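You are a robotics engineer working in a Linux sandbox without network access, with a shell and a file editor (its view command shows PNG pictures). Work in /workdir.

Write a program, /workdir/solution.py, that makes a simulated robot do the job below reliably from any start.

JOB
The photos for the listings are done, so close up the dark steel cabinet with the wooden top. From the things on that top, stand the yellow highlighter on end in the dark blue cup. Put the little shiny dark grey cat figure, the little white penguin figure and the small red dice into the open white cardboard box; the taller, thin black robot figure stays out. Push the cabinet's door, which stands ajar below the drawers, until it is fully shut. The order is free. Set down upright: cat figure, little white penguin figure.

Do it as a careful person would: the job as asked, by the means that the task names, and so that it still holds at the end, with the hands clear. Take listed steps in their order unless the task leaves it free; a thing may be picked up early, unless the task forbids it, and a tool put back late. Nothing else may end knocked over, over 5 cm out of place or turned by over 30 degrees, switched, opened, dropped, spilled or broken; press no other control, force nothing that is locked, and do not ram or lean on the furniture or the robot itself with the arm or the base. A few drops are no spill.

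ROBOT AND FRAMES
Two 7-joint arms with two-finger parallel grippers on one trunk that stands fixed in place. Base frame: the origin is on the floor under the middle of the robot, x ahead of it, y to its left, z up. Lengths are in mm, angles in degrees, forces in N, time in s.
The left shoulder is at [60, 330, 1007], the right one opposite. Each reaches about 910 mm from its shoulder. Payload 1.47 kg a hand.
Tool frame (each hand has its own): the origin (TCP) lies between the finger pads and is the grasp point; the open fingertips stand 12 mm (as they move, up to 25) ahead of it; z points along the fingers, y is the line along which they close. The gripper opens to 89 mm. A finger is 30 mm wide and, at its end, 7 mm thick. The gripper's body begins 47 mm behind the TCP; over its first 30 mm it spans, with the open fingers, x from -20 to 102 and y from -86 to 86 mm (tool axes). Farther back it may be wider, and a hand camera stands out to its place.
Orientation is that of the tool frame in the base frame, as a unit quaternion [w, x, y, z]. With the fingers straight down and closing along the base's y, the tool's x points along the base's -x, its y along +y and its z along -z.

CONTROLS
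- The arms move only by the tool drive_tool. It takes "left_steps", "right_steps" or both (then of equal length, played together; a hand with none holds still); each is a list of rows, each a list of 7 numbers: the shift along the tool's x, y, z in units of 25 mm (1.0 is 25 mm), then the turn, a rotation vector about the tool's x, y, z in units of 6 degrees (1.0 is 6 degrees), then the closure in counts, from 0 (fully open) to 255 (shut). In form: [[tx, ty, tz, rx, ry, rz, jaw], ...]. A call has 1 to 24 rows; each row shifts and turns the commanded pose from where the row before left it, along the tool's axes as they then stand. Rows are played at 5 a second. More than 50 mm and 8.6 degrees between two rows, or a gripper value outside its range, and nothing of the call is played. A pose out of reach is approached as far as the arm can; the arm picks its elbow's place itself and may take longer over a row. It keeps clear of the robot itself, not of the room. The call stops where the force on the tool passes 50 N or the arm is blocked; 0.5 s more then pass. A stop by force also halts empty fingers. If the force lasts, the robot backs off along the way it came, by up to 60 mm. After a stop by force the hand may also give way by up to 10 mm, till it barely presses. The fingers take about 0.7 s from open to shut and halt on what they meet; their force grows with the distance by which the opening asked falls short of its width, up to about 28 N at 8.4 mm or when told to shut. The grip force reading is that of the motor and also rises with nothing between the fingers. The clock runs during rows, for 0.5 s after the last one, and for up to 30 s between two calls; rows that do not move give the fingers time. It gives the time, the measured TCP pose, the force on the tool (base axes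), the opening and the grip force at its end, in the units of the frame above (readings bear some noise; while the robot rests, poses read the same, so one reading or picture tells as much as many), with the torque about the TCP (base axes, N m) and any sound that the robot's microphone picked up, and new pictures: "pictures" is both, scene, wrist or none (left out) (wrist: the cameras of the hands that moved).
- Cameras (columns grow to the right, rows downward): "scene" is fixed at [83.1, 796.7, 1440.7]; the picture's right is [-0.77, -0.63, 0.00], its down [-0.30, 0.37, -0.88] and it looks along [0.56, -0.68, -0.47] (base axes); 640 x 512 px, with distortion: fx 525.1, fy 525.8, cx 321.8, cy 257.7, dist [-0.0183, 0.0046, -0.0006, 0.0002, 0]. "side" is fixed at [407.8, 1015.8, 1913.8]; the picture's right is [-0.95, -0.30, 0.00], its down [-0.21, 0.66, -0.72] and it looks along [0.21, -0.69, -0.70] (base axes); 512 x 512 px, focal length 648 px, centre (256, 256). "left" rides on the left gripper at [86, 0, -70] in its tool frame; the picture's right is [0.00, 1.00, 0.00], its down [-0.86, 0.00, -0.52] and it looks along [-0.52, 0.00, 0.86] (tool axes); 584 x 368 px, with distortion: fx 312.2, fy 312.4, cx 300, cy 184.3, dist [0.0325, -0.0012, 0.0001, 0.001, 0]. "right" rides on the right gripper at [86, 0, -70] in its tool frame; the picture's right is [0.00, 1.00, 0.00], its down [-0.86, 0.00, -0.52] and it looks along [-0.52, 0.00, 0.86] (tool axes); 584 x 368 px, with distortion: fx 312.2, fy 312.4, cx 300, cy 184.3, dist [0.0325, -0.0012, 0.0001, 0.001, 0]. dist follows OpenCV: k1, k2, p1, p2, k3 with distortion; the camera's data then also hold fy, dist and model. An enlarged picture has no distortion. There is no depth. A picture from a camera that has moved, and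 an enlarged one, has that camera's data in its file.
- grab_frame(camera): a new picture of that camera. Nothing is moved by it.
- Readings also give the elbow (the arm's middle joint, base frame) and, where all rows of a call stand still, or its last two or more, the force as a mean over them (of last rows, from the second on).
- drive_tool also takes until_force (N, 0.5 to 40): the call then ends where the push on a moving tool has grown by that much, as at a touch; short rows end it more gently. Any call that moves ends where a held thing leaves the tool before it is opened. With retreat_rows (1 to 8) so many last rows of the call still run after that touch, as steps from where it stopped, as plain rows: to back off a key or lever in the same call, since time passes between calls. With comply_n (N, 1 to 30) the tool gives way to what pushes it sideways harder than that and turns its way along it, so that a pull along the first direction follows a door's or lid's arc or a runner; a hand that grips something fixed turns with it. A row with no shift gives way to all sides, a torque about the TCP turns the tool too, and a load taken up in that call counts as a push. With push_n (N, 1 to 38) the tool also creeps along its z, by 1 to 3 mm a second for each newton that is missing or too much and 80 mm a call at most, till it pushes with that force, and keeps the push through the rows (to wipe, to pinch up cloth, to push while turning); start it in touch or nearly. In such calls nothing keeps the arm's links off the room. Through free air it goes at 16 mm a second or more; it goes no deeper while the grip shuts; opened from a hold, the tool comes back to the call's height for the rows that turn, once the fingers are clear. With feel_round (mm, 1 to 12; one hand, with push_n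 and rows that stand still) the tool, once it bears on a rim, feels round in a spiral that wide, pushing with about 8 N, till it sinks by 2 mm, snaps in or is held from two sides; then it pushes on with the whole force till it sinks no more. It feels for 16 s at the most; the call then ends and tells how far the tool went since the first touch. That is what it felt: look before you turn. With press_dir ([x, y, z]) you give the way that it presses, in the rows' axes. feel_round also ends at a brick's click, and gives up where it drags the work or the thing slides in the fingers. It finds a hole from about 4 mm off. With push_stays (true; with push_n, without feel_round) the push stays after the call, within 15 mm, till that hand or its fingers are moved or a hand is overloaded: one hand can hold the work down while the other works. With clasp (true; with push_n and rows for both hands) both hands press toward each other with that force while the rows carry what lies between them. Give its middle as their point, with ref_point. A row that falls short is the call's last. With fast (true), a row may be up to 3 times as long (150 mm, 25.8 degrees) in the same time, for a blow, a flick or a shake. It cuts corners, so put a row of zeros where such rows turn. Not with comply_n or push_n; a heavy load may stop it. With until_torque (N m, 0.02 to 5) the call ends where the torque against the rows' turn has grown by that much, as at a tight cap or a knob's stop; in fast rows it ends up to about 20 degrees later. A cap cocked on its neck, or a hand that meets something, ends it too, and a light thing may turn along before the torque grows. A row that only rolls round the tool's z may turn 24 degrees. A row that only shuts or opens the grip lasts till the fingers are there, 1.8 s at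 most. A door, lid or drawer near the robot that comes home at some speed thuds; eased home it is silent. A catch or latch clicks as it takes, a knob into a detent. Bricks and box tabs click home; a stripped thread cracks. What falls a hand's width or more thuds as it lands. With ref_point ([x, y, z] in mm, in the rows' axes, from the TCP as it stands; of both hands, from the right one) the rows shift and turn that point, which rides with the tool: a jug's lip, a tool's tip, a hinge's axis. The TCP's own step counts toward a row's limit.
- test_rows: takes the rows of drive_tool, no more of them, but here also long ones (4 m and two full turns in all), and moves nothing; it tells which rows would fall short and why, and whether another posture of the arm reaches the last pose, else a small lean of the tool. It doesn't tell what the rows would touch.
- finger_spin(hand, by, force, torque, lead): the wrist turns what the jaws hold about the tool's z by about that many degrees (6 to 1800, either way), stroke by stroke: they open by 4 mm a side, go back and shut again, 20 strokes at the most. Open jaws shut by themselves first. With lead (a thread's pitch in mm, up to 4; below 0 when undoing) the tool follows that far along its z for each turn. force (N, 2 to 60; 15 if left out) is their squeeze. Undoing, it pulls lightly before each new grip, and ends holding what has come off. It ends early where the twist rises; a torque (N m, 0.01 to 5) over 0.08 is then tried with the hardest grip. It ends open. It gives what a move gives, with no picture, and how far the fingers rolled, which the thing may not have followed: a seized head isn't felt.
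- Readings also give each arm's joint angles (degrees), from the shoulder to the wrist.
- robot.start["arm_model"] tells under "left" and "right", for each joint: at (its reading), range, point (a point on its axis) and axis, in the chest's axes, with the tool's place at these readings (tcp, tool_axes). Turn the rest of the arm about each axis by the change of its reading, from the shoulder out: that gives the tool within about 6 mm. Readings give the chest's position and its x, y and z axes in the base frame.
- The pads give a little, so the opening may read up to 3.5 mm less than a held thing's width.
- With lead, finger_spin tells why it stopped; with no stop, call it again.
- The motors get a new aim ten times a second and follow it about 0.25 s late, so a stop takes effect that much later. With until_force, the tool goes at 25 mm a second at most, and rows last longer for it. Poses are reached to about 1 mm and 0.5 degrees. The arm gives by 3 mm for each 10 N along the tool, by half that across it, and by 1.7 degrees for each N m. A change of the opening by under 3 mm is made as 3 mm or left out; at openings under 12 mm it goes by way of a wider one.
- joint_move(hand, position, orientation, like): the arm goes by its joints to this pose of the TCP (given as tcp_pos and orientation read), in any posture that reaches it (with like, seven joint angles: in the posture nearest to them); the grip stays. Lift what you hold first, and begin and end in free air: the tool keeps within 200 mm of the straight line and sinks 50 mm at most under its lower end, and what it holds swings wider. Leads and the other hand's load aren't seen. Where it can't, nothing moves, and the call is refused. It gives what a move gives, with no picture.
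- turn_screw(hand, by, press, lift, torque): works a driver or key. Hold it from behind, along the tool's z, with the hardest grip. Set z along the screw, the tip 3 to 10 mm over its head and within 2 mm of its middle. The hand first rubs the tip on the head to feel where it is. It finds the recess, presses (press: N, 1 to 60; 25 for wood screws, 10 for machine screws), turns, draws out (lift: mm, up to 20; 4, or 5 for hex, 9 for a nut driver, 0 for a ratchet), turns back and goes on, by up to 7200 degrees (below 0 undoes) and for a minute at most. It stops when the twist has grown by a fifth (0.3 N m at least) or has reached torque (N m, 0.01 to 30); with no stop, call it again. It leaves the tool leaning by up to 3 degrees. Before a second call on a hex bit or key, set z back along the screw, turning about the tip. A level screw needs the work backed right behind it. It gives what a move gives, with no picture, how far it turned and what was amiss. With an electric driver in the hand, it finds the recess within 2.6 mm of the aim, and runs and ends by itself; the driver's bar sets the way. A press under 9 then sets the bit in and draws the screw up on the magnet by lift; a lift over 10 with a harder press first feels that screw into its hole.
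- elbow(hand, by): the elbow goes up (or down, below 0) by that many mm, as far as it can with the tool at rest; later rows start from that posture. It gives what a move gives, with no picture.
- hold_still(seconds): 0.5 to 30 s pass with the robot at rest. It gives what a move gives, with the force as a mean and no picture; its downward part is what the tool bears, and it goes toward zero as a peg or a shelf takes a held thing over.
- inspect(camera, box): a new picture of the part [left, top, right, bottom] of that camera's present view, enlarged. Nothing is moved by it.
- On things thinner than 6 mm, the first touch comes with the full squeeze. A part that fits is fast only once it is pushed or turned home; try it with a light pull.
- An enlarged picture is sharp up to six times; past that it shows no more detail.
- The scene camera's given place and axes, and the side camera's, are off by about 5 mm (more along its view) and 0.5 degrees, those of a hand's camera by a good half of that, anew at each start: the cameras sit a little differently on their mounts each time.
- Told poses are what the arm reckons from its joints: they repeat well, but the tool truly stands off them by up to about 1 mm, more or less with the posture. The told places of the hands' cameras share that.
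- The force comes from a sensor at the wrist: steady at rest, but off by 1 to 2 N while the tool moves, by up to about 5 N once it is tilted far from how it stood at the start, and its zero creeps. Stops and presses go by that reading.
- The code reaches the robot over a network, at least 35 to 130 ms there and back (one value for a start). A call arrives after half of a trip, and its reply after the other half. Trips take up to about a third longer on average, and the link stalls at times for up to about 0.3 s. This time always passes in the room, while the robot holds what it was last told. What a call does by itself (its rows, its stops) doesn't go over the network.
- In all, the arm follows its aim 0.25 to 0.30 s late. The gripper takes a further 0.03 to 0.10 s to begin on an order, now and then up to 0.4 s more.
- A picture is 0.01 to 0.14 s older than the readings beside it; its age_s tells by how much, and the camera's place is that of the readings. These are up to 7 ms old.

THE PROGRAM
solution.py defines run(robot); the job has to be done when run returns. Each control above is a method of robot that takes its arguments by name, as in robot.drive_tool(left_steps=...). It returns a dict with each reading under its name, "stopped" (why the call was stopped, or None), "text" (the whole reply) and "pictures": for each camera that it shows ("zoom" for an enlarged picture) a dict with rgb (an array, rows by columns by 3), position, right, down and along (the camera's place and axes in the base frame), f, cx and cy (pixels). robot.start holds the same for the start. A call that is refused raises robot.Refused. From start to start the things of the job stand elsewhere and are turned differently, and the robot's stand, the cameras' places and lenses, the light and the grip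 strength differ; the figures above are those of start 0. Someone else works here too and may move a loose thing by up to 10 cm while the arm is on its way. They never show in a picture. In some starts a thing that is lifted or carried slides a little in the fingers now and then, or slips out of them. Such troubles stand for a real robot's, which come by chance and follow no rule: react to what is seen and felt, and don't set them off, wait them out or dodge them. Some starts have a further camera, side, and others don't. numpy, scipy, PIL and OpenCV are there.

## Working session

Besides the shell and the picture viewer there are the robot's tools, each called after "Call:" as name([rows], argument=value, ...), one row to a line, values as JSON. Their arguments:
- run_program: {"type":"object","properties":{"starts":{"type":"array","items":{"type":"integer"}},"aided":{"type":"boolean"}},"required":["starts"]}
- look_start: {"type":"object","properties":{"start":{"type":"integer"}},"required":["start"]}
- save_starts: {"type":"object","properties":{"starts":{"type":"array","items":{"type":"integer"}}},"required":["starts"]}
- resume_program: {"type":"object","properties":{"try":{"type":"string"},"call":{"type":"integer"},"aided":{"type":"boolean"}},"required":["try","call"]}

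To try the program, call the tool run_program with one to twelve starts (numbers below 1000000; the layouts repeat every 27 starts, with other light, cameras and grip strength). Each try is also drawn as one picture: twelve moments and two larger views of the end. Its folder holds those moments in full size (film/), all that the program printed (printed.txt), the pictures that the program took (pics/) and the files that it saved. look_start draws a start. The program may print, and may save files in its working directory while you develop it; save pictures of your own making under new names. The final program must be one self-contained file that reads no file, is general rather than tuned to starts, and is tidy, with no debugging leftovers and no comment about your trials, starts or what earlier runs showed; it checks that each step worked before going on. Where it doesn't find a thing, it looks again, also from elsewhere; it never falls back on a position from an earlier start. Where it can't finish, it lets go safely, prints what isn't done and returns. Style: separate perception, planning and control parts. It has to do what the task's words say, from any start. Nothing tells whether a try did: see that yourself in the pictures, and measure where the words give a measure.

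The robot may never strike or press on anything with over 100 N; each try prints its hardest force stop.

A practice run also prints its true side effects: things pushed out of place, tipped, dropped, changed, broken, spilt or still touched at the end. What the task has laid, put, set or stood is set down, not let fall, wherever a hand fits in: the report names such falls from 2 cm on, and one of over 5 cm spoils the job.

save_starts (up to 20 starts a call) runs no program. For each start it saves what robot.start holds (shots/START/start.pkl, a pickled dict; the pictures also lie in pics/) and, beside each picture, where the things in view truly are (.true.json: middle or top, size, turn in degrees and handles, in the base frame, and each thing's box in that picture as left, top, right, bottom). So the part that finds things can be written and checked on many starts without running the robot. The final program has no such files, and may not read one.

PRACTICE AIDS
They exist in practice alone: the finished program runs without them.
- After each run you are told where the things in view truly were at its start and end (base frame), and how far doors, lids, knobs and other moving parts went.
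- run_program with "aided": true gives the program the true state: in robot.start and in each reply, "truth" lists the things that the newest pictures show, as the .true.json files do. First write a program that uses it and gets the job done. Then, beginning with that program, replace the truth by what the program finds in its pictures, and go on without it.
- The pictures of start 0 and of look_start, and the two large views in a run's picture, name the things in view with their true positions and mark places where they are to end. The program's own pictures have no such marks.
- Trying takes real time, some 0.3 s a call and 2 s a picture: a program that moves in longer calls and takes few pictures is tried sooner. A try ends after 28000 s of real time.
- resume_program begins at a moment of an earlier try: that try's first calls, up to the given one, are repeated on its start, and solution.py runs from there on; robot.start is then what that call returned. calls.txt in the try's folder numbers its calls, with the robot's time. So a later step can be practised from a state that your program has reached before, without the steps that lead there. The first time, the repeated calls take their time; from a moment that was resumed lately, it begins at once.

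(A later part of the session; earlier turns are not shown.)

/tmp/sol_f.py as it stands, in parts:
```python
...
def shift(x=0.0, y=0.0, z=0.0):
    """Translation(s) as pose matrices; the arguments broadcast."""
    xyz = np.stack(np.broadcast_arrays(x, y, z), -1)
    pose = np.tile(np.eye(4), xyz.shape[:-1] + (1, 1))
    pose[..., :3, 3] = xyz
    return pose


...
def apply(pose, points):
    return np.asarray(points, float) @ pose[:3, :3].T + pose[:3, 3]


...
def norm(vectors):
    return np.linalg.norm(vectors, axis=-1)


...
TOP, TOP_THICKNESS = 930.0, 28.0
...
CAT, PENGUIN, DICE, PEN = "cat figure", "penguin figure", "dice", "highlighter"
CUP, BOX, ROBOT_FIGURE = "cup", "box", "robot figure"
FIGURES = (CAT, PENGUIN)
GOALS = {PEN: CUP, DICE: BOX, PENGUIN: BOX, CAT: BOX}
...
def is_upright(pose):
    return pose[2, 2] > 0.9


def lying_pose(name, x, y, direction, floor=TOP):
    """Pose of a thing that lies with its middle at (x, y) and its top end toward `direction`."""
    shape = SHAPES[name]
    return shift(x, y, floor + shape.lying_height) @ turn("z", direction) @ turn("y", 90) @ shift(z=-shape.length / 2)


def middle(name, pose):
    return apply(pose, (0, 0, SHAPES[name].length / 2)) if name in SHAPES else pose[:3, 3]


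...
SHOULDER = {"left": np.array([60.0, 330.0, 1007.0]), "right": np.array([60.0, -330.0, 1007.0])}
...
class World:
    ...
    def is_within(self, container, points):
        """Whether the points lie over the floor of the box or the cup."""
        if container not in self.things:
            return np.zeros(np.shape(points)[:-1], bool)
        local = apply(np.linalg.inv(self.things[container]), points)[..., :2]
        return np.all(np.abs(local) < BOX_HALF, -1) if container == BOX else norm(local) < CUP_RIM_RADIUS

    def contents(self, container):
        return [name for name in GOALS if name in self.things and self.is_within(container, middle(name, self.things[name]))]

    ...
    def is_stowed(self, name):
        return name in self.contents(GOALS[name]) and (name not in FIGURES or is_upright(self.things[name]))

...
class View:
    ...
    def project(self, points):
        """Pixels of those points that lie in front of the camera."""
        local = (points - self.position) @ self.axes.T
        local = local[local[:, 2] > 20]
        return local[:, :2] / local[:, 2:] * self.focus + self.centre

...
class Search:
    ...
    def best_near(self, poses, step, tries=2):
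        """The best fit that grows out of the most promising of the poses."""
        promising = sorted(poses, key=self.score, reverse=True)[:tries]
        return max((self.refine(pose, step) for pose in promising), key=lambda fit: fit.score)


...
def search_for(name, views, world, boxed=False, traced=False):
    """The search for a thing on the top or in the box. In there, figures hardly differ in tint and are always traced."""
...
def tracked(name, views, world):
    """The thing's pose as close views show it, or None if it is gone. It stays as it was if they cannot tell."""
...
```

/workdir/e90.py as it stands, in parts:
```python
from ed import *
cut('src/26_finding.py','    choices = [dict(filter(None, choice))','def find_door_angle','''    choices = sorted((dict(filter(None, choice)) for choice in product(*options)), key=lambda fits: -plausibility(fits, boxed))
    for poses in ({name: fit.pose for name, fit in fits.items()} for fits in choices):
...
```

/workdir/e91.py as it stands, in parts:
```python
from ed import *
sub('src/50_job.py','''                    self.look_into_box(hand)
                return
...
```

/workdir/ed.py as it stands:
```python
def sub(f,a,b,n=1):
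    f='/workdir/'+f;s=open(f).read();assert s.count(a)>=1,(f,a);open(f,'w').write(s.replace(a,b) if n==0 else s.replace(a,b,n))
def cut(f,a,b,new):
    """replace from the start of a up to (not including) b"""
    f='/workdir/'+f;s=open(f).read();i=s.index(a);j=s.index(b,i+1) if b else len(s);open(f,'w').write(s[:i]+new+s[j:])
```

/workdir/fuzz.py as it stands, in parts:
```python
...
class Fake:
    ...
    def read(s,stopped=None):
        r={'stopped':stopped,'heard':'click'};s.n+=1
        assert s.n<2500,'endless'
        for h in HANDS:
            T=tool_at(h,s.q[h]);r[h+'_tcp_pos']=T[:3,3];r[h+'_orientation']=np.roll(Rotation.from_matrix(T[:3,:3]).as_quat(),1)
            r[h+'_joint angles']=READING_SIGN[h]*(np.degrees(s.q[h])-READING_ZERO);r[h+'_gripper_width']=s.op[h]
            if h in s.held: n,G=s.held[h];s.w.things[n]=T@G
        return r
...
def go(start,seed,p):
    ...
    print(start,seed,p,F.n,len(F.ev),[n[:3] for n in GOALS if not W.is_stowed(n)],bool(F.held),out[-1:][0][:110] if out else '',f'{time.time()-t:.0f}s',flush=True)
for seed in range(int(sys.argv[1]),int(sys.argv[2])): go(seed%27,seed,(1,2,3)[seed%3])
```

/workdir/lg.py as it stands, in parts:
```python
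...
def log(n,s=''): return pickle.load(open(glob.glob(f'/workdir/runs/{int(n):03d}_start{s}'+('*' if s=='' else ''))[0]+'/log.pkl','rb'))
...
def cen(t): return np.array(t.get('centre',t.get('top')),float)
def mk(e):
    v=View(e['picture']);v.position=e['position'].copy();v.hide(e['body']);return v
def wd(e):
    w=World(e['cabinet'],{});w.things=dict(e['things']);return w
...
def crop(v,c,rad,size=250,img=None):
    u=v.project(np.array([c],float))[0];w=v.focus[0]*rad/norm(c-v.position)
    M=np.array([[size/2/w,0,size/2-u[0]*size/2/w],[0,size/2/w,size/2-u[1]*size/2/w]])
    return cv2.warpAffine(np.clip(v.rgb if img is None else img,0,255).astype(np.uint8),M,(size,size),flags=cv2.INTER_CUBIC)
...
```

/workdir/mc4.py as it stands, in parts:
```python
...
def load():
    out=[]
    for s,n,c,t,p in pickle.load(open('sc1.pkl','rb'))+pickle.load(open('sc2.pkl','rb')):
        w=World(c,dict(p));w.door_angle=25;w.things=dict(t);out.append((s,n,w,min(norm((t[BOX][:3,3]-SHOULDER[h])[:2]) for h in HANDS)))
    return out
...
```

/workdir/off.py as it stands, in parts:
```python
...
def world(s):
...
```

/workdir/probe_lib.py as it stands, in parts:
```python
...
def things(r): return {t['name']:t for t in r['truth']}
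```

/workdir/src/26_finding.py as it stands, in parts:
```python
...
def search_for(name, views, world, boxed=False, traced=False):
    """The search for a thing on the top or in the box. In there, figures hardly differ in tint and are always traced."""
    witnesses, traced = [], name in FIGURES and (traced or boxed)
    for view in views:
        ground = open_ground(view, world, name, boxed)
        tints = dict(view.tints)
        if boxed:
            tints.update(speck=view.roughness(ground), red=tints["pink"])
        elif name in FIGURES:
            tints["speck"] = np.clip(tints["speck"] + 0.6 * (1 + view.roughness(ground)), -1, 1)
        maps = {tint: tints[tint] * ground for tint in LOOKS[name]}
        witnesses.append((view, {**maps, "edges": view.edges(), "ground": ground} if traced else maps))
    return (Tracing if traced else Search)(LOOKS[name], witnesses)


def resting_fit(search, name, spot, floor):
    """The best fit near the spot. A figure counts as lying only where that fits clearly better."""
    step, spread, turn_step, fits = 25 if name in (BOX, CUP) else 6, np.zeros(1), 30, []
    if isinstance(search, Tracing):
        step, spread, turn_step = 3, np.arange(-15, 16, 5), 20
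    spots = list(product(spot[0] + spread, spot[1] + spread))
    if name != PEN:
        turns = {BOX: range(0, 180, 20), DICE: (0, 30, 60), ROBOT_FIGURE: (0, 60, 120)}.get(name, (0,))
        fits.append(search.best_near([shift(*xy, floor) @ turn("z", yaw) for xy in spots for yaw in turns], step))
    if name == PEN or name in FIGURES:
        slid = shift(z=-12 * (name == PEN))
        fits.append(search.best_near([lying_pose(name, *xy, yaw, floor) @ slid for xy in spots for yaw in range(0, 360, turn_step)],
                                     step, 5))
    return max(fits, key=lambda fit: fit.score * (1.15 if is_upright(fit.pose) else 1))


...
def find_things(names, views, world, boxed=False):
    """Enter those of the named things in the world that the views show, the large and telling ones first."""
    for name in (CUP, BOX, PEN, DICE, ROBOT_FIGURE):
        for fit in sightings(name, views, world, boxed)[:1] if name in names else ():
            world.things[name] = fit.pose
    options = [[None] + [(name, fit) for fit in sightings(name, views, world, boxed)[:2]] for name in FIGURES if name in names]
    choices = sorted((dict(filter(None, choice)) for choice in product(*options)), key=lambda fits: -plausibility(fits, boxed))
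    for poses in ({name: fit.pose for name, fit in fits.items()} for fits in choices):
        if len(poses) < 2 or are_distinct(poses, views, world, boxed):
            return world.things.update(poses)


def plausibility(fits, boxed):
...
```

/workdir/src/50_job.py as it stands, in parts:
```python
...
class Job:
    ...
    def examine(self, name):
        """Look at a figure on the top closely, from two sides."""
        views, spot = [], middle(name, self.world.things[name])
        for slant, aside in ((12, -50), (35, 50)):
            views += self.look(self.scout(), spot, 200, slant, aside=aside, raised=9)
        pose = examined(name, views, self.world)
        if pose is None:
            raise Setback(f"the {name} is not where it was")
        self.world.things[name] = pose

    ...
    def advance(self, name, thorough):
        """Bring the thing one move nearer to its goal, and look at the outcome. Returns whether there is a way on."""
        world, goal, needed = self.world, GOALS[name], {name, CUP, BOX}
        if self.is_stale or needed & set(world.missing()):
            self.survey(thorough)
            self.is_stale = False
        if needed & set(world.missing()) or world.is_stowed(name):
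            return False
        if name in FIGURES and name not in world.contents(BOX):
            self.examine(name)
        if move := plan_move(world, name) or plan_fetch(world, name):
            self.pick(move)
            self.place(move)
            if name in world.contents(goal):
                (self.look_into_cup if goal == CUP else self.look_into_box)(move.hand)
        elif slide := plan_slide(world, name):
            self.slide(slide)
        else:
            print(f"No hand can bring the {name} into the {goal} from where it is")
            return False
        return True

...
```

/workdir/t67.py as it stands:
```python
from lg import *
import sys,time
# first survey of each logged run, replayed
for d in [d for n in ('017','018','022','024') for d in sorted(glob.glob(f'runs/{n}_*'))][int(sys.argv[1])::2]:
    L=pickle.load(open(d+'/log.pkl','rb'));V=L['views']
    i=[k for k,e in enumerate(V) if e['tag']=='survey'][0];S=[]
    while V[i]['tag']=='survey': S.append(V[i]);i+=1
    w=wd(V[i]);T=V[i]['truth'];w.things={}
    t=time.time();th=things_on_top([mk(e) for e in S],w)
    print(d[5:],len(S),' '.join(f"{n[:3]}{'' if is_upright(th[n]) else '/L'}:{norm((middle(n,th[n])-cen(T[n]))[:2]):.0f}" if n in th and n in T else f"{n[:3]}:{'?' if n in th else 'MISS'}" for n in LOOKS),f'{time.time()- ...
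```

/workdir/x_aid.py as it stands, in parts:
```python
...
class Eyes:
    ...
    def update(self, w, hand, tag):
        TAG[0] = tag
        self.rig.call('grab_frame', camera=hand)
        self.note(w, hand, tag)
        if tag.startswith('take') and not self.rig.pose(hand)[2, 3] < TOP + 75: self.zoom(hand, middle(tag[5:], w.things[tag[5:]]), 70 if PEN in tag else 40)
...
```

```bash
cd /workdir && cut -c1-130 runs/025_start202/notes.txt | sed -n 9,24p; echo; cut -c1-130 runs/025_start201/notes.txt | sed -n 15,50p; grep -B3 -A3 endless fz.txt | cut -c1-200; awk '{print $3, ($6=="[]")}' fz.txt | sort | uniq -c | head
```

```text
108 #69 set_down  dic[-2,0] tilt 0
117 #81 look_into_box  box[0,-1] dic[-3,2] missing []
130 #90 examine  pen[-1,-1]
146 #102 pick peng l cost 3.6 w14.5 h52 rest False
157    touch True dz2.3 w14.5
161 #116 set_down  pen[0,-2] tilt 0
170 #126 look_into_box  box[0,-1] dic[-3,1] pen/L[7,-1]!TILT0 missing []
209 #145 look_into_box  box[-1,-1] dic[-1,0] pen[1,-2] missing []
209 #135 slide box left by [-173.9  -46.6]
224 #158 examine  cat[1,0]
258 #171 pick cat  r cost 0.3 w15.2 h55 rest False
272    touch False dz0.9 w15.2
275 #197 set_down  cat[-1,1] tilt 0
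288 #209 look_into_box  box[0,1] dic[1,0] pen[2,1] cat[0,1] missing []
340 #241 look_into_box  box[-1,-2] dic[-3,0] pen[-1,-1] cat[-1,0] missing []
340 #221 slide box left by [160.8  45.8]

237 STOP 163 stopped in row 1 (left hand): the held thing left the tool; the comman
237 #160 set_down X the left hand fell short by 0 mm: stopped in row 1 (left hand): the held thing left the tool; the commanded po
260 #171 look_into_box  box[1,0] dic[1,0] pen/L[-1,-1] missing []
260 #163 survey  cat[2,-1] pen/L[-1,-1] dic[1,0] hig[-2,-13] rob[798,250] cup[-2,-2] box[1,0]
306 #195 look_into_box  box[1,0] dic[1,0] pen/L[0,0] missing []
306 #182 slide box left by [-155.9   90. ]
327 STOP 222 stopped in row 8 (left hand): the held thing left the tool; the comman
327 #207 pick X the penguin figure is not in the hand
356 #233 look_into_box  box[0,1] dic[1,0] pen/L[0,0] missing []
356 #222 survey  cat[3,-1] pen/L[0,0] dic[1,0] hig[-2,-13] rob[800,251] cup[-2,-2] box[0,1]
378 #245 pick peng l cost 7.2 w38.3 h27 rest True
391    touch True dz1.4 w38.3
395 #260 set_down  pen/L[-1,2] tilt 94
415 #269 examine  pen/L[1,0]
432 #285 pick peng l cost 14.7 w24.1 h20 rest True
447    touch False dz0.9 w24.1
451 #298 set_down  pen/L[-1,1] tilt 94
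457 #308 examine  pen/L[0,-1]
494 #315 pick peng r cost 9.4 w24.4 h23 rest True
510    touch False dz0.6 w24.1
513 #341 set_down  pen/L[1,0] tilt 94
536 #352 examine  cat[0,-1]
570 STOP 393 stopped in row 10 (right hand): the held thing left the tool; the comm
570 #369 pick X the cat figure is not in the hand
588 #393 survey  cat[-3,6]!TILT100 pen/L[2,0] dic[1,0] hig[-2,-13] rob[797,250] cup[-2,-2] box[0,1]
597 #409 examine  cat/L[0,1]
633 #416 pick cat  r cost 5.7 w15.1 h49 rest False
649    touch False dz2.1 w15.1
653 #440 set_down  cat[1,2] tilt 0
666 #452 look_into_box  box[-1,2] dic[1,2] cat[-2,0] missing []
718 #483 look_into_box  box[0,0] dic[1,0] cat[0,0] missing []
718 #464 slide box left by [155.2 -91.8]
748 #494 survey  cat[0,0] pen/L[1,1] dic[1,0] hig[-2,-13] rob[801,251] cup[-2,-2] box[0,0]
762 #519 examine  pen/L[0,0]
779 #528 pick peng l cost 7.3 w15.9 h48 rest False
795    touch False dz2.4 w15.7
    s.fault();s.q[hand]=np.radians(READING_ZERO+READING_SIGN[hand]*np.array(like));return s.read()
                                                                                          ~~~~~~^^
  File "/workdir/fuzz.py", line 12, in read
    assert s.n<2500,'endless'
           ^^^^^^^^
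AssertionError: endless

5 5 3 2500 80 ['hig', 'dic', 'pen', 'cat'] False Looking again, since joint_move was refused: no 127s
6 6 1 427 2 [] False Not done: the door is not shut 34s
      7  0
      1 (np.degrees(q) 0
      6 1 0
      8 1 1
      9 2 0
      4 2 1
     13 3 0
      1 ['ref', 0
      1 getattr(self.robot, 0
      3 line 0
```

```bash
cd /workdir && python3 - <<'EOF'
from lg import *
ims=[]
for s,a,b in ((202,126,138),(207,70,82),(201,393,402)):
    L=log(25,s);V=[e for e in L['views'] if a<e['call']<=b][:3];n=CAT if s==201 else PENGUIN
    for e in V:
        v=mk(e);c=cen(e['truth'][n]);p=v.project(c[None])
        if len(p) and 0<p[0,0]<584 and 0<p[0,1]<368:
            im=crop(v,c,40,200);d=c-v.position
            cv2.putText(im,f"{s} {e['call']}{e['tag'][:4]} {np.degrees(np.arctan2(norm(d[:2]),-d[2])):.0f} {norm(d):.0f}",(2,14),0,0.45,(255,0,0));ims.append(im)
cv2.imwrite('v.png',np.hstack(ims)[...,::-1])
EOF
```

```text
(no output)
```

View /workdir/v.png

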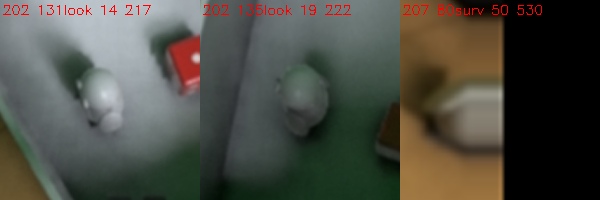

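```bash
cd /workdir && cat > t68.py <<'EOF'
from lg import *
import sys,sol
out=[]
for d in [d for n in ('020','021','022','024','025') for d in sorted(glob.glob(f'runs/{n}_*'))][int(sys.argv[1])::2]:
    L=pickle.load(open(d+'/log.pkl','rb'));V=L['views'];last=None;seen=[]
    for a,b in zip(V,V[1:]):
        if not(a['tag']==b['tag']=='look_into_box') or a is last or BOX not in b['things']: continue
        last=b;w=wd(b);T=b['truth'];vs=None
        for n in FIGURES:
            if n not in T or n not in w.contents(BOX) or not w.is_within(BOX,cen(T[n])): continue
            key=(n,tuple(np.round(cen(T[n])/6)))
            if key in seen: continue
            seen.append(key)
            if vs is None:
                vs=[mk(a),mk(b)];bx=tracked(BOX,vs,w)
                if bx is not None: w.things[BOX]=bx
            S=search_for(n,vs,w,True,True);spot=middle(n,w.things[n]);spots=list(product(spot[0]+np.arange(-15,16,5),spot[1]+np.arange(-15,16,5)))
            up=S.best_near([shift(*xy,TOP+3) for xy in spots],3);ly=S.best_near([lying_pose(n,*xy,y,TOP+3) for xy in spots for y in range(0,360,20)],3,5)
            sl=[round(np.degrees(np.arctan2(norm((spot-v.position)[:2]),(v.position-spot)[2]))) for v in vs]
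            print(n[:3],'L' if T[n].get('tilt',0)>30 else 'U',f'{ly.score/up.score:.2f} mU {up.match:.2f} mL {ly.match:.2f}',sl,d[5:],b['call'],flush=True)
EOF
export OMP_NUM_THREADS=1; (python3 t68.py 0 > o0.txt 2>&1 & python3 t68.py 1 > o1.txt 2>&1; wait); cat o0.txt o1.txt | sort -k2,2 -k3,3n > o.txt; grep -c " U " o.txt; grep " U " o.txt | tail -12; grep " L " o.txt; grep " U " o.txt | awk '{print $5}' | sort -n | head -8 | xargs
```

```text
76
pen U 0.90 mU 0.50 mL 0.11 [12, 29] 020_start95 801
pen U 0.90 mU 0.63 mL 0.15 [28, 11] 022_start110 322
pen U 0.92 mU 0.50 mL 0.17 [15, 24] 021_start105 260
cat U 0.93 mU 0.45 mL 0.02 [8, 33] 024_start149 364
pen U 0.93 mU 0.56 mL 0.14 [24, 12] 025_start204 161
pen U 0.94 mU 0.48 mL 0.13 [15, 34] 025_start202 252
cat U 0.95 mU 0.75 mL 0.16 [19, 13] 022_start110 373
pen U 0.97 mU 0.92 mL 0.39 [11, 10] 025_start210 174
pen U 0.98 mU 0.36 mL 0.10 [12, 18] 020_start88 287
cat U 0.99 mU 0.36 mL 0.28 [35, 20] 025_start206 333
pen U 1.13 mU 0.27 mL 0.05 [3, 22] 025_start202 158
pen U 1.25 mU 0.25 mL 0.14 [14, 19] 025_start202 135
cat L 0.99 mU 0.34 mL 0.16 [8, 24] 024_start149 256
pen L 1.19 mU 0.45 mL 0.50 [33, 39] 024_start149 491
pen L 1.42 mU 0.77 mL 0.77 [14, 22] 024_start142 167
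pen L 1.53 mU 0.41 mL 0.76 [12, 26] 025_start201 207
pen L 1.73 mU 0.55 mL 0.89 [13, 18] 024_start135 212
pen L 1.84 mU 0.21 mL 0.58 [12, 29] 024_start149 204
pen L 1.90 mU 0.25 mL 0.52 [20, 15] 024_start149 256
0.25 0.27 0.31 0.36 0.36 0.37 0.38 0.41
```

```bash
cd /workdir && cat > t69.py <<'EOF'
from lg import *
import sys,sol
for d in [d for n in ('020','021','022','024','025') for d in sorted(glob.glob(f'runs/{n}_*'))][int(sys.argv[1])::2]:
    L=pickle.load(open(d+'/log.pkl','rb'));V=L['views'];last=None
    for a,b in zip(V,V[1:]):
        if not(a['tag']==b['tag']=='examine') or a is last: continue
        last=b;w=wd(b);T=b['truth'];vs=[mk(a),mk(b)]
        n=min((n for n in FIGURES if n in w.things),key=lambda n:sum(norm(np.r_[v.project(middle(n,w.things[n])[None]),[[9e3,9e3]]][0]-(292,135)) for v in vs))
        if n not in T or norm((cen(T[n])-middle(n,w.things[n]))[:2])>20 or n in w.contents(BOX): continue
        S=search_for(n,vs,w,False,True);spot=middle(n,w.things[n]);spots=list(product(spot[0]+np.arange(-15,16,5),spot[1]+np.arange(-15,16,5)))
        up=S.best_near([shift(*xy,TOP) for xy in spots],3);ly=S.best_near([lying_pose(n,*xy,y,TOP) for xy in spots for y in range(0,360,20)],3,5)
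        print(n[:3],'L' if T[n].get('tilt',0)>30 else 'U',f'{ly.score/up.score*(ly.match+.35)/(up.match+.35):.2f} {ly.score/up.score:.2f} mU {up.match:.2f} mL {ly.match:.2f}',d[5:],b['call'],flush=True)
EOF
export OMP_NUM_THREADS=1; (python3 t69.py 0 > o0.txt 2>&1 & python3 t69.py 1 > o1.txt 2>&1; wait); cat o0.txt o1.txt | sort -k2,2 -k3,3n > o2.txt; grep -c " U " o2.txt; grep " U " o2.txt | tail -4; grep -c " L " o2.txt; grep " L " o2.txt | head -6;  grep " U " o2.txt | awk '{print $4}' | sort -n | tail -3 | xargs; grep " L " o2.txt | awk '{print $4}' | sort -n | head -3 | xargs; grep -E "^[0-9]+ [0-9]+ 1 " fz.txt | cut -c1-150 | grep -v "All done"
```

```text
103
cat U 0.62 0.87 mU 0.47 mL 0.23 024_start149 156
pen U 0.62 0.88 mU 0.85 mL 0.49 025_start206 106
cat U 0.63 0.89 mU 0.64 mL 0.36 025_start203 151
cat U 0.70 0.86 mU 0.60 mL 0.42 025_start201 369
39
pen L 1.37 1.45 mU 1.37 mL 1.27 020_start98 232
pen L 1.44 1.47 mU 1.40 mL 1.37 020_start98 269
pen L 1.56 1.54 mU 0.84 mL 0.86 021_start105 176
pen L 1.64 1.44 mU 0.78 mL 0.94 025_start201 285
pen L 1.90 1.54 mU 0.98 mL 1.29 020_start88 176
pen L 2.06 1.66 mU 0.87 mL 1.17 021_start105 216
0.88 0.89 0.89
1.44 1.45 1.47
6 6 1 427 2 [] False Not done: the door is not shut 34s
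9 9 1 582 4 [] False Not done: the door is not shut 24s
12 12 1 545 4 ['hig'] False Not done: the highlighter is not in the cup as asked 50s
15 15 1 486 5 ['cat'] False Not done: the cat figure is not in the box as asked 98s
18 18 1 1137 9 ['pen'] False Not done: the penguin figure is not in the box as asked 56s
21 21 1 634 9 ['pen', 'cat'] False Not done: the penguin figure is not in the box as asked; the cat figure is not in the box as asked 80s
0 27 1 709 7 ['hig', 'cat'] False Not done: the highlighter is not in the cup as asked; the cat figure is not in the box as asked 70s
12 39 1 1955 13 ['pen', 'cat'] False Not done: the penguin figure is not in the box as asked; the cat figure is not in the box as asked 103s
```

```bash
cd /workdir && pkill -f fuzz.py; python3 - <<'EOF'
from ed import *
sub('src/26_finding.py','''    return max(fits, key=lambda fit: fit.score * (1.15 if is_upright(fit.pose) else 1))''',
'''    return max(fits, key=lambda fit: fit.score * max(fit.match + 0.35, 0) * (1.15 if is_upright(fit.pose) else 1))''')
sub('src/50_job.py','''        if name in FIGURES and name not in world.contents(BOX):
            self.examine(name)
''','''        if name in FIGURES:
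            self.examine(name)
            if world.is_stowed(name):
                return False
''')
sub('src/50_job.py','Look at a figure on the top closely','Look at a figure closely')
sub('fuzz.py',"for seed in range(int(sys.argv[1]),int(sys.argv[2])): go(seed%27,seed,(1,2,3)[seed%3])",
"for seed in eval(sys.argv[1]): go(seed%27,seed,float(sys.argv[2]))")
sub('fuzz.py',"flush=True)\nfor","""flush=True)
    if out[-1:]!=['All done.']:
        print('    ',F.ev,[o[:60].replace('Looking again, since','') for o in out[-6:-1]])
        for n in GOALS:
            if not W.is_stowed(n): c=middle(n,W.things[n]);print('    ',n[:3],'cab',apply(np.linalg.inv(W.cabinet),c)[:2],'box',apply(np.linalg.inv(W.things[BOX]),c)[:2],'cup',round(norm((c-W.things[CUP][:3,3])[:2])),'B',round(norm(W.things[BOX][:3,3]-SHOULDER['left'])),flush=True)
for""")
EOF
python3 build.py lib; export OMP_NUM_THREADS=1; (python3 t67.py 0 > o0.txt 2>&1 & python3 t67.py 1 > o1.txt 2>&1; wait); cat o0.txt o1.txt | grep -E "MISS|(cat|pen)/L"; (python3 t66.py 0 > o0.txt 2>&1 & python3 t66.py 1 > o1.txt 2>&1; wait); cat o0.txt o1.txt
```

```text
018_start77 3 cat:5 pen:MISS dic:3 hig/L:2 rob:? cup:3 box:2 3s
017_start59 3 cat:4 pen/L:6 dic:2 hig/L:1 rob:? cup:1 box:2 3s
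runs/021_start81 219 {'cat': 0} ['pen@cat3']
1 bad of 23
0 bad of 23
```

```bash
cd /workdir && export OMP_NUM_THREADS=1; (timeout 560 python3 fuzz.py "(6,12,18,27)" 1 > o0.txt 2>&1 & timeout 560 python3 fuzz.py "(9,15,21,39)" 1 > o1.txt 2>&1; wait); cat o0.txt o1.txt | cut -c1-420
```

```text
6 6 1.0 427 2 [] False Not done: the door is not shut 25s
     ['ref', 'ref'] ['Trying the door again, since joint_move was refused: no', 'Trying the door again, since joint_move was refused: no']
12 12 1.0 545 4 ['hig'] False Not done: the highlighter is not in the cup as asked 43s
     ['ref', 'stop', 'move cup', 'ref'] [' the right hand fell short by 0 mm: forc', 'No hand can bring the highlighter into the cup from where it', 'No hand can bring the highlighter into the cup from where it', 'No hand can bring the highlighter into the cup from where it', 'Trying the door again, since joint_move was refused: no']
     hig cab [156.6 -16. ] box [-219.9   38. ] cup 54 B 836
18 18 1.0 1663 9 ['pen'] False Not done: the penguin figure is not in the box as asked 67s
     ['ref', 'slip pen', 'move cat', 'move rob', 'slip cat', 'stop', 'stop', 'move rob', 'stop'] [' the penguin figure is not in the hand', ' the penguin figure is not where it was', ' the cat figure is not in the hand', ' the box is not where it was', ' the left hand fell short by 100 mm: for']
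     pen cab [282.2 160.7] box [-26.9  -3.4] cup 234 B 858
0 27 1.0 672 6 ['hig', 'cat'] False Not done: the highlighter is not in the cup as asked; the cat figure is not in the box as asked 62s
     ['stop', 'stop', 'slip hig', 'ref', 'slip cat', 'slip cat'] ['No hand can bring the highlighter into the cup from where it', ' the cat figure is not in the hand', 'No hand can bring the cat figure into the box from where it ', 'No hand can bring the highlighter into the cup from where it', 'No hand can bring the cat figure into the box from where it ']
     hig cab [154.5 287.6] box [  91.1 -217.2] cup 42 B 860
     cat cab [282.3 147. ] box [ 73.7 -28. ] cup 213 B 860
9 9 1.0 582 4 [] False Not done: the door is not shut 19s
     ['slip dic', 'move pen', 'stop', 'ref'] [' the highlighter is not where it was', ' the dice is not in the hand', ' the penguin figure is not where it was']
15 15 1.0 489 4 ['cat'] False Not done: the cat figure is not in the box as asked 79s
     ['stop', 'move cat', 'slip cat', 'move box'] [' the cat figure is not where it was', ' the cat figure is not in the hand', 'No hand can bring the cat figure into the box from where it ', 'No hand can bring the cat figure into the box from where it ', 'No hand can bring the cat figure into the box from where it ']
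     cat cab [150.  191.8] box [66.4 38.6] cup 131 B 773
21 21 1.0 878 10 ['pen'] False Not done: the penguin figure is not in the box as asked 50s
     ['ref', 'stop', 'slip hig', 'ref', 'ref', 'slip pen', 'move box', 'slip cat', 'move rob', 'ref'] [' the cat figure is not where it was', 'No hand can bring the penguin figure into the box from where', ' the cat figure is not where it was', ' joint_move was refused: no', 'No hand can bring the penguin figure into the box from where']
     pen cab [287.1 105.9] box [ 68.8 -30.4] cup 214 B 904
12 39 ['stop', 'stop', 'stop', 'ref', 'move box'] ^^^^^^^^^^^^^^^^^^^^^^^^^^^^^^^^^^^^^
                        like=(READING_SIGN[hand] * (np.degrees(q) - READING_ZERO)).tolist())["stopped"]
                        ^^^^^^^^^^^^^^^^^^^^^^^^^^^^^^^^^^^^^^^^^^^^^^^^^^^^^^^^^^^^^^^^^^^^
  File "/workdir/sol.py", line 1690, in call
    reply = getattr(self.robot, control)(**arguments)
  File "/workdir/fuzz.py", line 34, in joint_move
    s.fault();s.q[hand]=np.radians(READING_ZERO+READING_SIGN[hand]*np.array(like));return s.read()
                                                                                          ~~~~~~^^
  File "/workdir/fuzz.py", line 12, in read
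    assert s.n<2500,'endless'
           ^^^^^^^^
AssertionError: endless

12 39 1.0 2500 16 ['pen', 'cat'] False Looking again, since joint_move was refused: no 182s
     ['move box', 'slip hig', 'slip pen', 'move cat', 'ref', 'move rob', 'slip cat', 'ref', 'ref', 'move cup', 'move cup', 'stop', 'stop', 'stop', 'ref', 'move box'] [' joint_move was refused: no', ' joint_move was refused: no', ' the left hand fell short by 0 mm: force', ' the left hand fell short by 0 mm: force', ' the left hand fell short by 0 mm: force']
     pen cab [279.6  52.8] box [-63.1   7.4] cup 222 B 841
     cat cab [346.   44.2] box [-25.  -47.8] cup 286 B 841
```

```bash
cd /workdir && python3 - <<'EOF'
from lg import *
o=[]
for d in sorted(glob.glob('runs/025_*')+glob.glob('runs/022_*')):
    L=pickle.load(open(d+'/log.pkl','rb'));T=L['views'][-1]['truth'];t=T[PEN]
    o.append((t.get('tilt'),round(cen(t)[2]),round(norm((cen(t)-cen(T[CUP]))[:2])),T[CAT].get('tilt'),T[PENGUIN].get('tilt')))
print(o);print(t)
EOF
ls runs/025_start200; ls start0 start0/pics
```

```text
[(71, 983, 11, 0, 0), (92, 982, 16, 0, 0), (94, 982, 15, 0, 0), (117, 980, 9, 0, 0), (94, 981, 14, 0, 0), (87, 981, 14, 0, 0), (90, 981, 11, 0, 0), (94, 982, 16, 0, 0), (94, 981, 13, 0, 0), (90, 981, 14, 0, 0), (90, 981, 13, 0, 0), (91, 981, 11, 0, 0), (71, 983, 13, 0, 0), (70, 983, 12, 0, 0), (90, 983, 5, 0, 0), (92, 981, 14, 0, 0), (89, 982, 16, 0, 0), (72, 982, 13, 0, 0), (91, 982, 15, 0, 0), (94, 982, 16, 0, 0), (69, 983, 12, 0, 0), (93, 981, 13, 0, 0)]
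{'name': 'highlighter', 'centre': [690.0, 470.0, 981.0], 'size': [99.0, 22.0, 16.0], 'yaw': -104.0, 'tilt': 93, 'foot_top_z': [930.0, 1032.0]}
calls.txt
film
film.png
log.pkl
notes.txt
pics
printed.txt
solution.py
start0:
pics

start0/pics:
000_left.json
000_left.png
000_right.json
000_right.png
000_scene.json
000_scene.png
000_side.json
000_side.png
```

View /workdir/runs/025_start200/film.png

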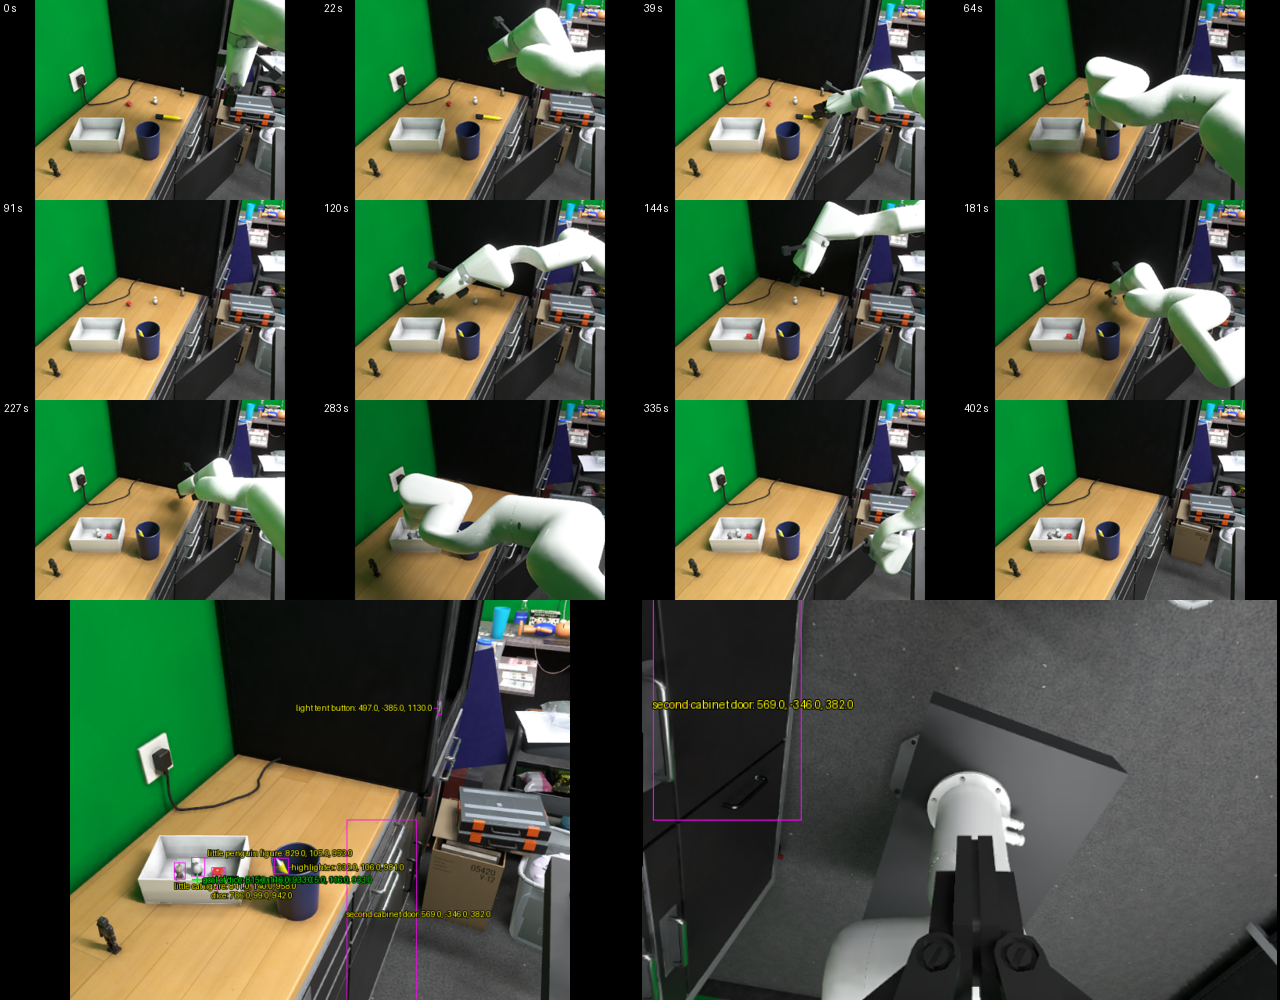

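```bash
cd /workdir && rm -rf src_v3 && python3 - <<'EOF'
from ed import *
sub('src/26_finding.py','''            return world.things.update(poses)
''','''            world.things.update(poses)
            return
''')
EOF
cp -r src src_v3 && cat > wrap.py <<'EOF'
import glob,ast,tokenize,io
W=120
def breaks(src,row):
    st=[];out=[]
    toks=list(tokenize.generate_tokens(io.StringIO(src).readline))
    for i,t in enumerate(toks):
        if t.start[0]>row: break
        if t.type==tokenize.OP and t.string in '([{': st.append(t.end[1])
        elif t.type==tokenize.OP and t.string in ')]}': st.pop()
        elif st and t.start[0]==row:
            if t.string==',' and t.type==tokenize.OP and toks[i+1].start[0]==row and toks[i+1].string not in ')]}': out.append((len(st),1,t.end[1],st[-1]))
            elif t.type==tokenize.NAME and t.string in('for','if','and','or') and t.start[1]>st[-1]+4: out.append((len(st),0,t.start[1]-1,st[-1]))
    return out
for f in sorted(glob.glob('src/*.py')):
    src=open(f).read();before=ast.dump(ast.parse(src));row=0
    while True:
        lines=src.split('\n');row+=1
        if row>len(lines): break
        l=lines[row-1]
        if len(l)<=W: continue
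        bs=breaks(src,row)
        comp={(d,ind) for d,k,c,ind in bs if k==0}
        c=[(d,k,-col,ind) for d,k,col,ind in bs if col<=W and ind+len(l[col:].strip())<=W and ind<=62 and len(l[col:].strip())>12 and d<=2 and not(k==1 and (d,ind) in comp)]
        if not c or '#' in l: print(f[4:6],row,l);continue
        d,k,col,ind=min(c);col=-col
        lines[row-1:row]=[l[:col].rstrip(),' '*ind+l[col:].strip()];src='\n'.join(lines)
    assert ast.dump(ast.parse(src))==before;open(f,'w').write(src)
EOF
python3 wrap.py; diff -r src_v3 src | grep '^>' | cut -c2-
```

```text
10 156     CAT: {"speck": [lathe((0, 10), (3, 10)), lathe((3, 5), (8, 8), (13, 9.3), (18, 8), (22, 4.5)), lathe((22, 5.5), (33, 4.5)),
10 158     PENGUIN: {"speck": [lathe((0, 6.5), (7, 10), (13, 11), (21, 9.5), (26, 5)), lathe((26, 5), (30, 7.5), (35, 7.2), (39, 3))]},
10 161     ROBOT_FIGURE: {"speck": [cuboid((-6, -10, 0), (6, 10, 35)), cuboid((-6, -15, 35), (6, 15, 62)), lathe((62, 6), (75, 6))]},
24 63             "wood": np.min([ramp(np.abs(bluish), 0.55, 0.35), ramp(greenish, 0.8, 0.5), ramp(self.light, -1.6, -1.2)], 0),
26 83     """A search that goes mostly by crisp edges along the outline, so that shadows do not mislead it. For close views."""
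26 91             total += (evidence[window] * mask).sum(), (weights * maps["edges"][window][seen]).sum(), weights[:, ::2].sum()
26 129     """The search for a thing on the top or in the box. In there, figures hardly differ in tint and are always traced."""
26 154         fits.append(search.best_near([lying_pose(name, *xy, yaw, floor) @ slid for xy in spots for yaw in range(0, 360, turn_step)],
28 68         if contents and container in seen.things and displacement(container, world.things[container], seen.things[container]) < 10:
34 136         things = shift(*pinched.T) @ shift(z=np.abs(roll) / 5) @ turn("z", askew) @ moved(alike[which] @ turn("z", roll), -pinched)
34 149     """Stances that set the thing down in the box, a few for each part of its floor. A far box is searched more finely."""
34 266     tools = moved(turn("z", yaw) @ shift(along, 0, np.abs(roll) / 3.5) @ turn("x", roll) @ low_grip(tilt, shape.lying_height - 1.5),
36 3 # A way to slide a thing along its floor: the hand and its posture above the start, the jaws' opening as they come and go,
36 15     """What it costs to slide the thing by each of the travels. It must not run into anything, or near the top's edge."""
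36 67     starts = (world.things[BOX] @ turn("z", 90 * wall) @ shift(along * half_length, half_width - BOX_WALL / 2, BOX_HEIGHT - 11)
36 84     """A slide after which a hemmed-in thing can be taken, or None: of the thing itself, of the dice beside it or of the box."""
36 90             if plan_fetch(after, name) or plan_move(after, name) or (other == BOX and rank < 2 and plan_slide(after, name, False)):
40 85         """Move gently toward the pose till something resists close to it, or twice at one place. Returns whether it did."""
50 244                 if self.box_is_away() and BOX in self.world.things and (slide := plan_haul_to(self.world, self.box_home)):
50 346         return left + ["the box is not back in its place"] * self.box_is_away() + ["the door is not shut"] * (not self.door_is_shut)
     return np.concatenate([np.c_[radius * np.cos(angles), radius * np.sin(angles), np.full(sides, z)]
                            for z, radius in rings])
 CORD = ((445, -28), (405, -45), (365, -78), (335, -118), (316, -160), (325, -198), (341, -235),
         (346, -275), (341, -303))
 BOX_CORNERS = np.array([(1, 1, 0), (1, -1, 0), (-1, -1, 0),
                         (-1, 1, 0)]) * (*np.subtract(BOX_HALF, BOX_WALL), 0) + BOX_FLOOR * UP
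     corner = (0, np.interp(opening, (0, 19, 54, 89), (47, 55, 69, 80)),
               np.interp(opening, (0, 19, 54, 89), (-42, -44, -53, -65)))
         return [name for name in GOALS if name in self.things
                 and self.is_within(container, middle(name, self.things[name]))]
         return self.with_things({**self.things,
                                  **{rider: moved(self.things[rider], travel) for rider in self.with_contents(name)}})
         self.rgb = cv2.remap(picture["rgb"].astype(np.float32), *maps, cv2.INTER_LINEAR,
                              borderMode=cv2.BORDER_REPLICATE)
         black = np.minimum(ramp(morph(self.light, cv2.MORPH_BLACKHAT, 36 * self.scale), 0.7, 1.2),
                            ramp(greenish, 0.4, 0.2))
         yellow = np.minimum(ramp(green - blue + 0.5 * np.minimum(green, 0), 0.2, 0.65),
                             ramp(abs(greenish - 0.3), 0.5, 0.3))
             "red": np.maximum(morph(ramp(greenish, -0.12, -0.45), cv2.MORPH_CLOSE, 4 * self.scale),
                               np.minimum(speck, 0)),
         return 4 * cv2.GaussianBlur(form / (strength + 0.08 ** 2 + 3 * np.median(strength)), (0, 0),
                                     0.8) - np.float32([1.2, 0, 1.2])
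         weight = sum(float((np.abs(evidence[window]) * mask).sum())
                      for _, evidence, window, mask in self.outlines(pose))
     search = Search({"wood": [np.r_[SURFACE, FRONT_EDGE]]},
                     [(view, {"wood": view.tints["wood"] * view.clear}) for view in views])
     width, height = {BOX: (100, 45), CUP: (60, 105), ROBOT_FIGURE: (20, 45), PEN: (15, 8),
                      DICE: (18, 10)}.get(name, (18, 18))
         if (has_room and fit.filled > (0.25 if name == CUP else 0.45) and fit.match > 0.1
             and (name != ROBOT_FIGURE or fit.light < -0.5)
     options = [[None] + [(name, fit) for fit in sightings(name, views, world, boxed)[:2]] for name in FIGURES
                if name in names]
     choices = sorted((dict(filter(None, choice)) for choice in product(*options)),
                      key=lambda fits: -plausibility(fits, boxed))
     angle, across, along = grid(angles, np.linspace(-14, DOOR_THICKNESS + 14, 13),
                                 np.linspace(200, DOOR_WIDTH - 10, 40))
             nearest = np.minimum(nearest,
                                  np.sqrt((points[0] - x) ** 2 + (points[1] - y) ** 2 + (points[2] - z) ** 2) - r)
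             free &= (spots[:, 0] > min(end_spots[:, 0].min() - 8,
                                        50)) & (spots[:, 2] < end_spots[:, 2].max() + headroom)
         kept.append(next(i for i in range(len(path) - 1, 0, -1) if i == kept[-1] + 1
                          or leg_is_free(path[kept[-1]], path[i])))
     return ranked(Stances(things[chosen], way[best], grip[chosen], np.full(len(best), opening),
                           total[best] + extra, low, high))
     choices = [((0,), opening)] if name in FIGURES else [((-24, -12, 0, 12, 24), opening),
                                                          ((-56, -45, -34, 34, 45, 56), opening + 20)]
     found = stances(space, name, things[which], grip, np.zeros(len(grip)), grips, opening, TOP, straight_up,
                     owner[which], tries=2)
     return Move(name, HANDS[side], grips.tool[grip], select(take[side], take[side].grip == grip), rest,
                 first[best] + onward[best])
     yaw, tilt, along, roll = grid(np.arange(0, 360, 10), (0, 12, 24, 36, 48, 58), (-18, -11, -6, 0, 6, 11, 18),
                                   (-11, 0, 11))
             moves += [Move(name, space.hand, grip, select(found, [take]), rests[row], cost)
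                       for row, cost in zip(rows, costs)]
         if reached.all() and min(room.min(), gripper_gap(poses, 25, space.obstacles).min(),
                                  space.arm_gap(q).min()) > 10:
     later = [(other, later_puts(world, other)) for other in (DICE, *FIGURES) if other != name
              and not world.is_stowed(other)]
         cost = costs + travel_cost(world, name, travels,
                                    space.obstacles)[index] + shortfall(-reach, -590, -MOST_WRIST_DISTANCE)
     direction, side, tilt, aside, stand_off, length = grid(np.arange(len(travels)), (-90, 90),
                                                            (-40, -20, 0, 20, 40, 55),
     return min(hauls(world, travel + misses), key=lambda slide: slide.cost + norm(slide.travel - travel) / 8,
                default=None)
     radius, height, tilt, steeper, yaw, roll = grid(np.arange(220, 541, 40), (572, 550), (25, 35, 45, 55, 65),
                                                     (0, 15, 30, 45),
             spheres.append(arm_spheres(hand, self.postures[hand], gripper
                                        if load is None else np.r_[gripper, load + (0, 0, 0, 4)]))
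             stopped = self.call("drive_tool", **{f"{hand}_steps": rows[first:first + self.MOST_ROWS]},
                                 **options)["stopped"]
             others = world.with_things({name: pose for name, pose in world.things.items()
                                         if name not in world.contents(container)})
```

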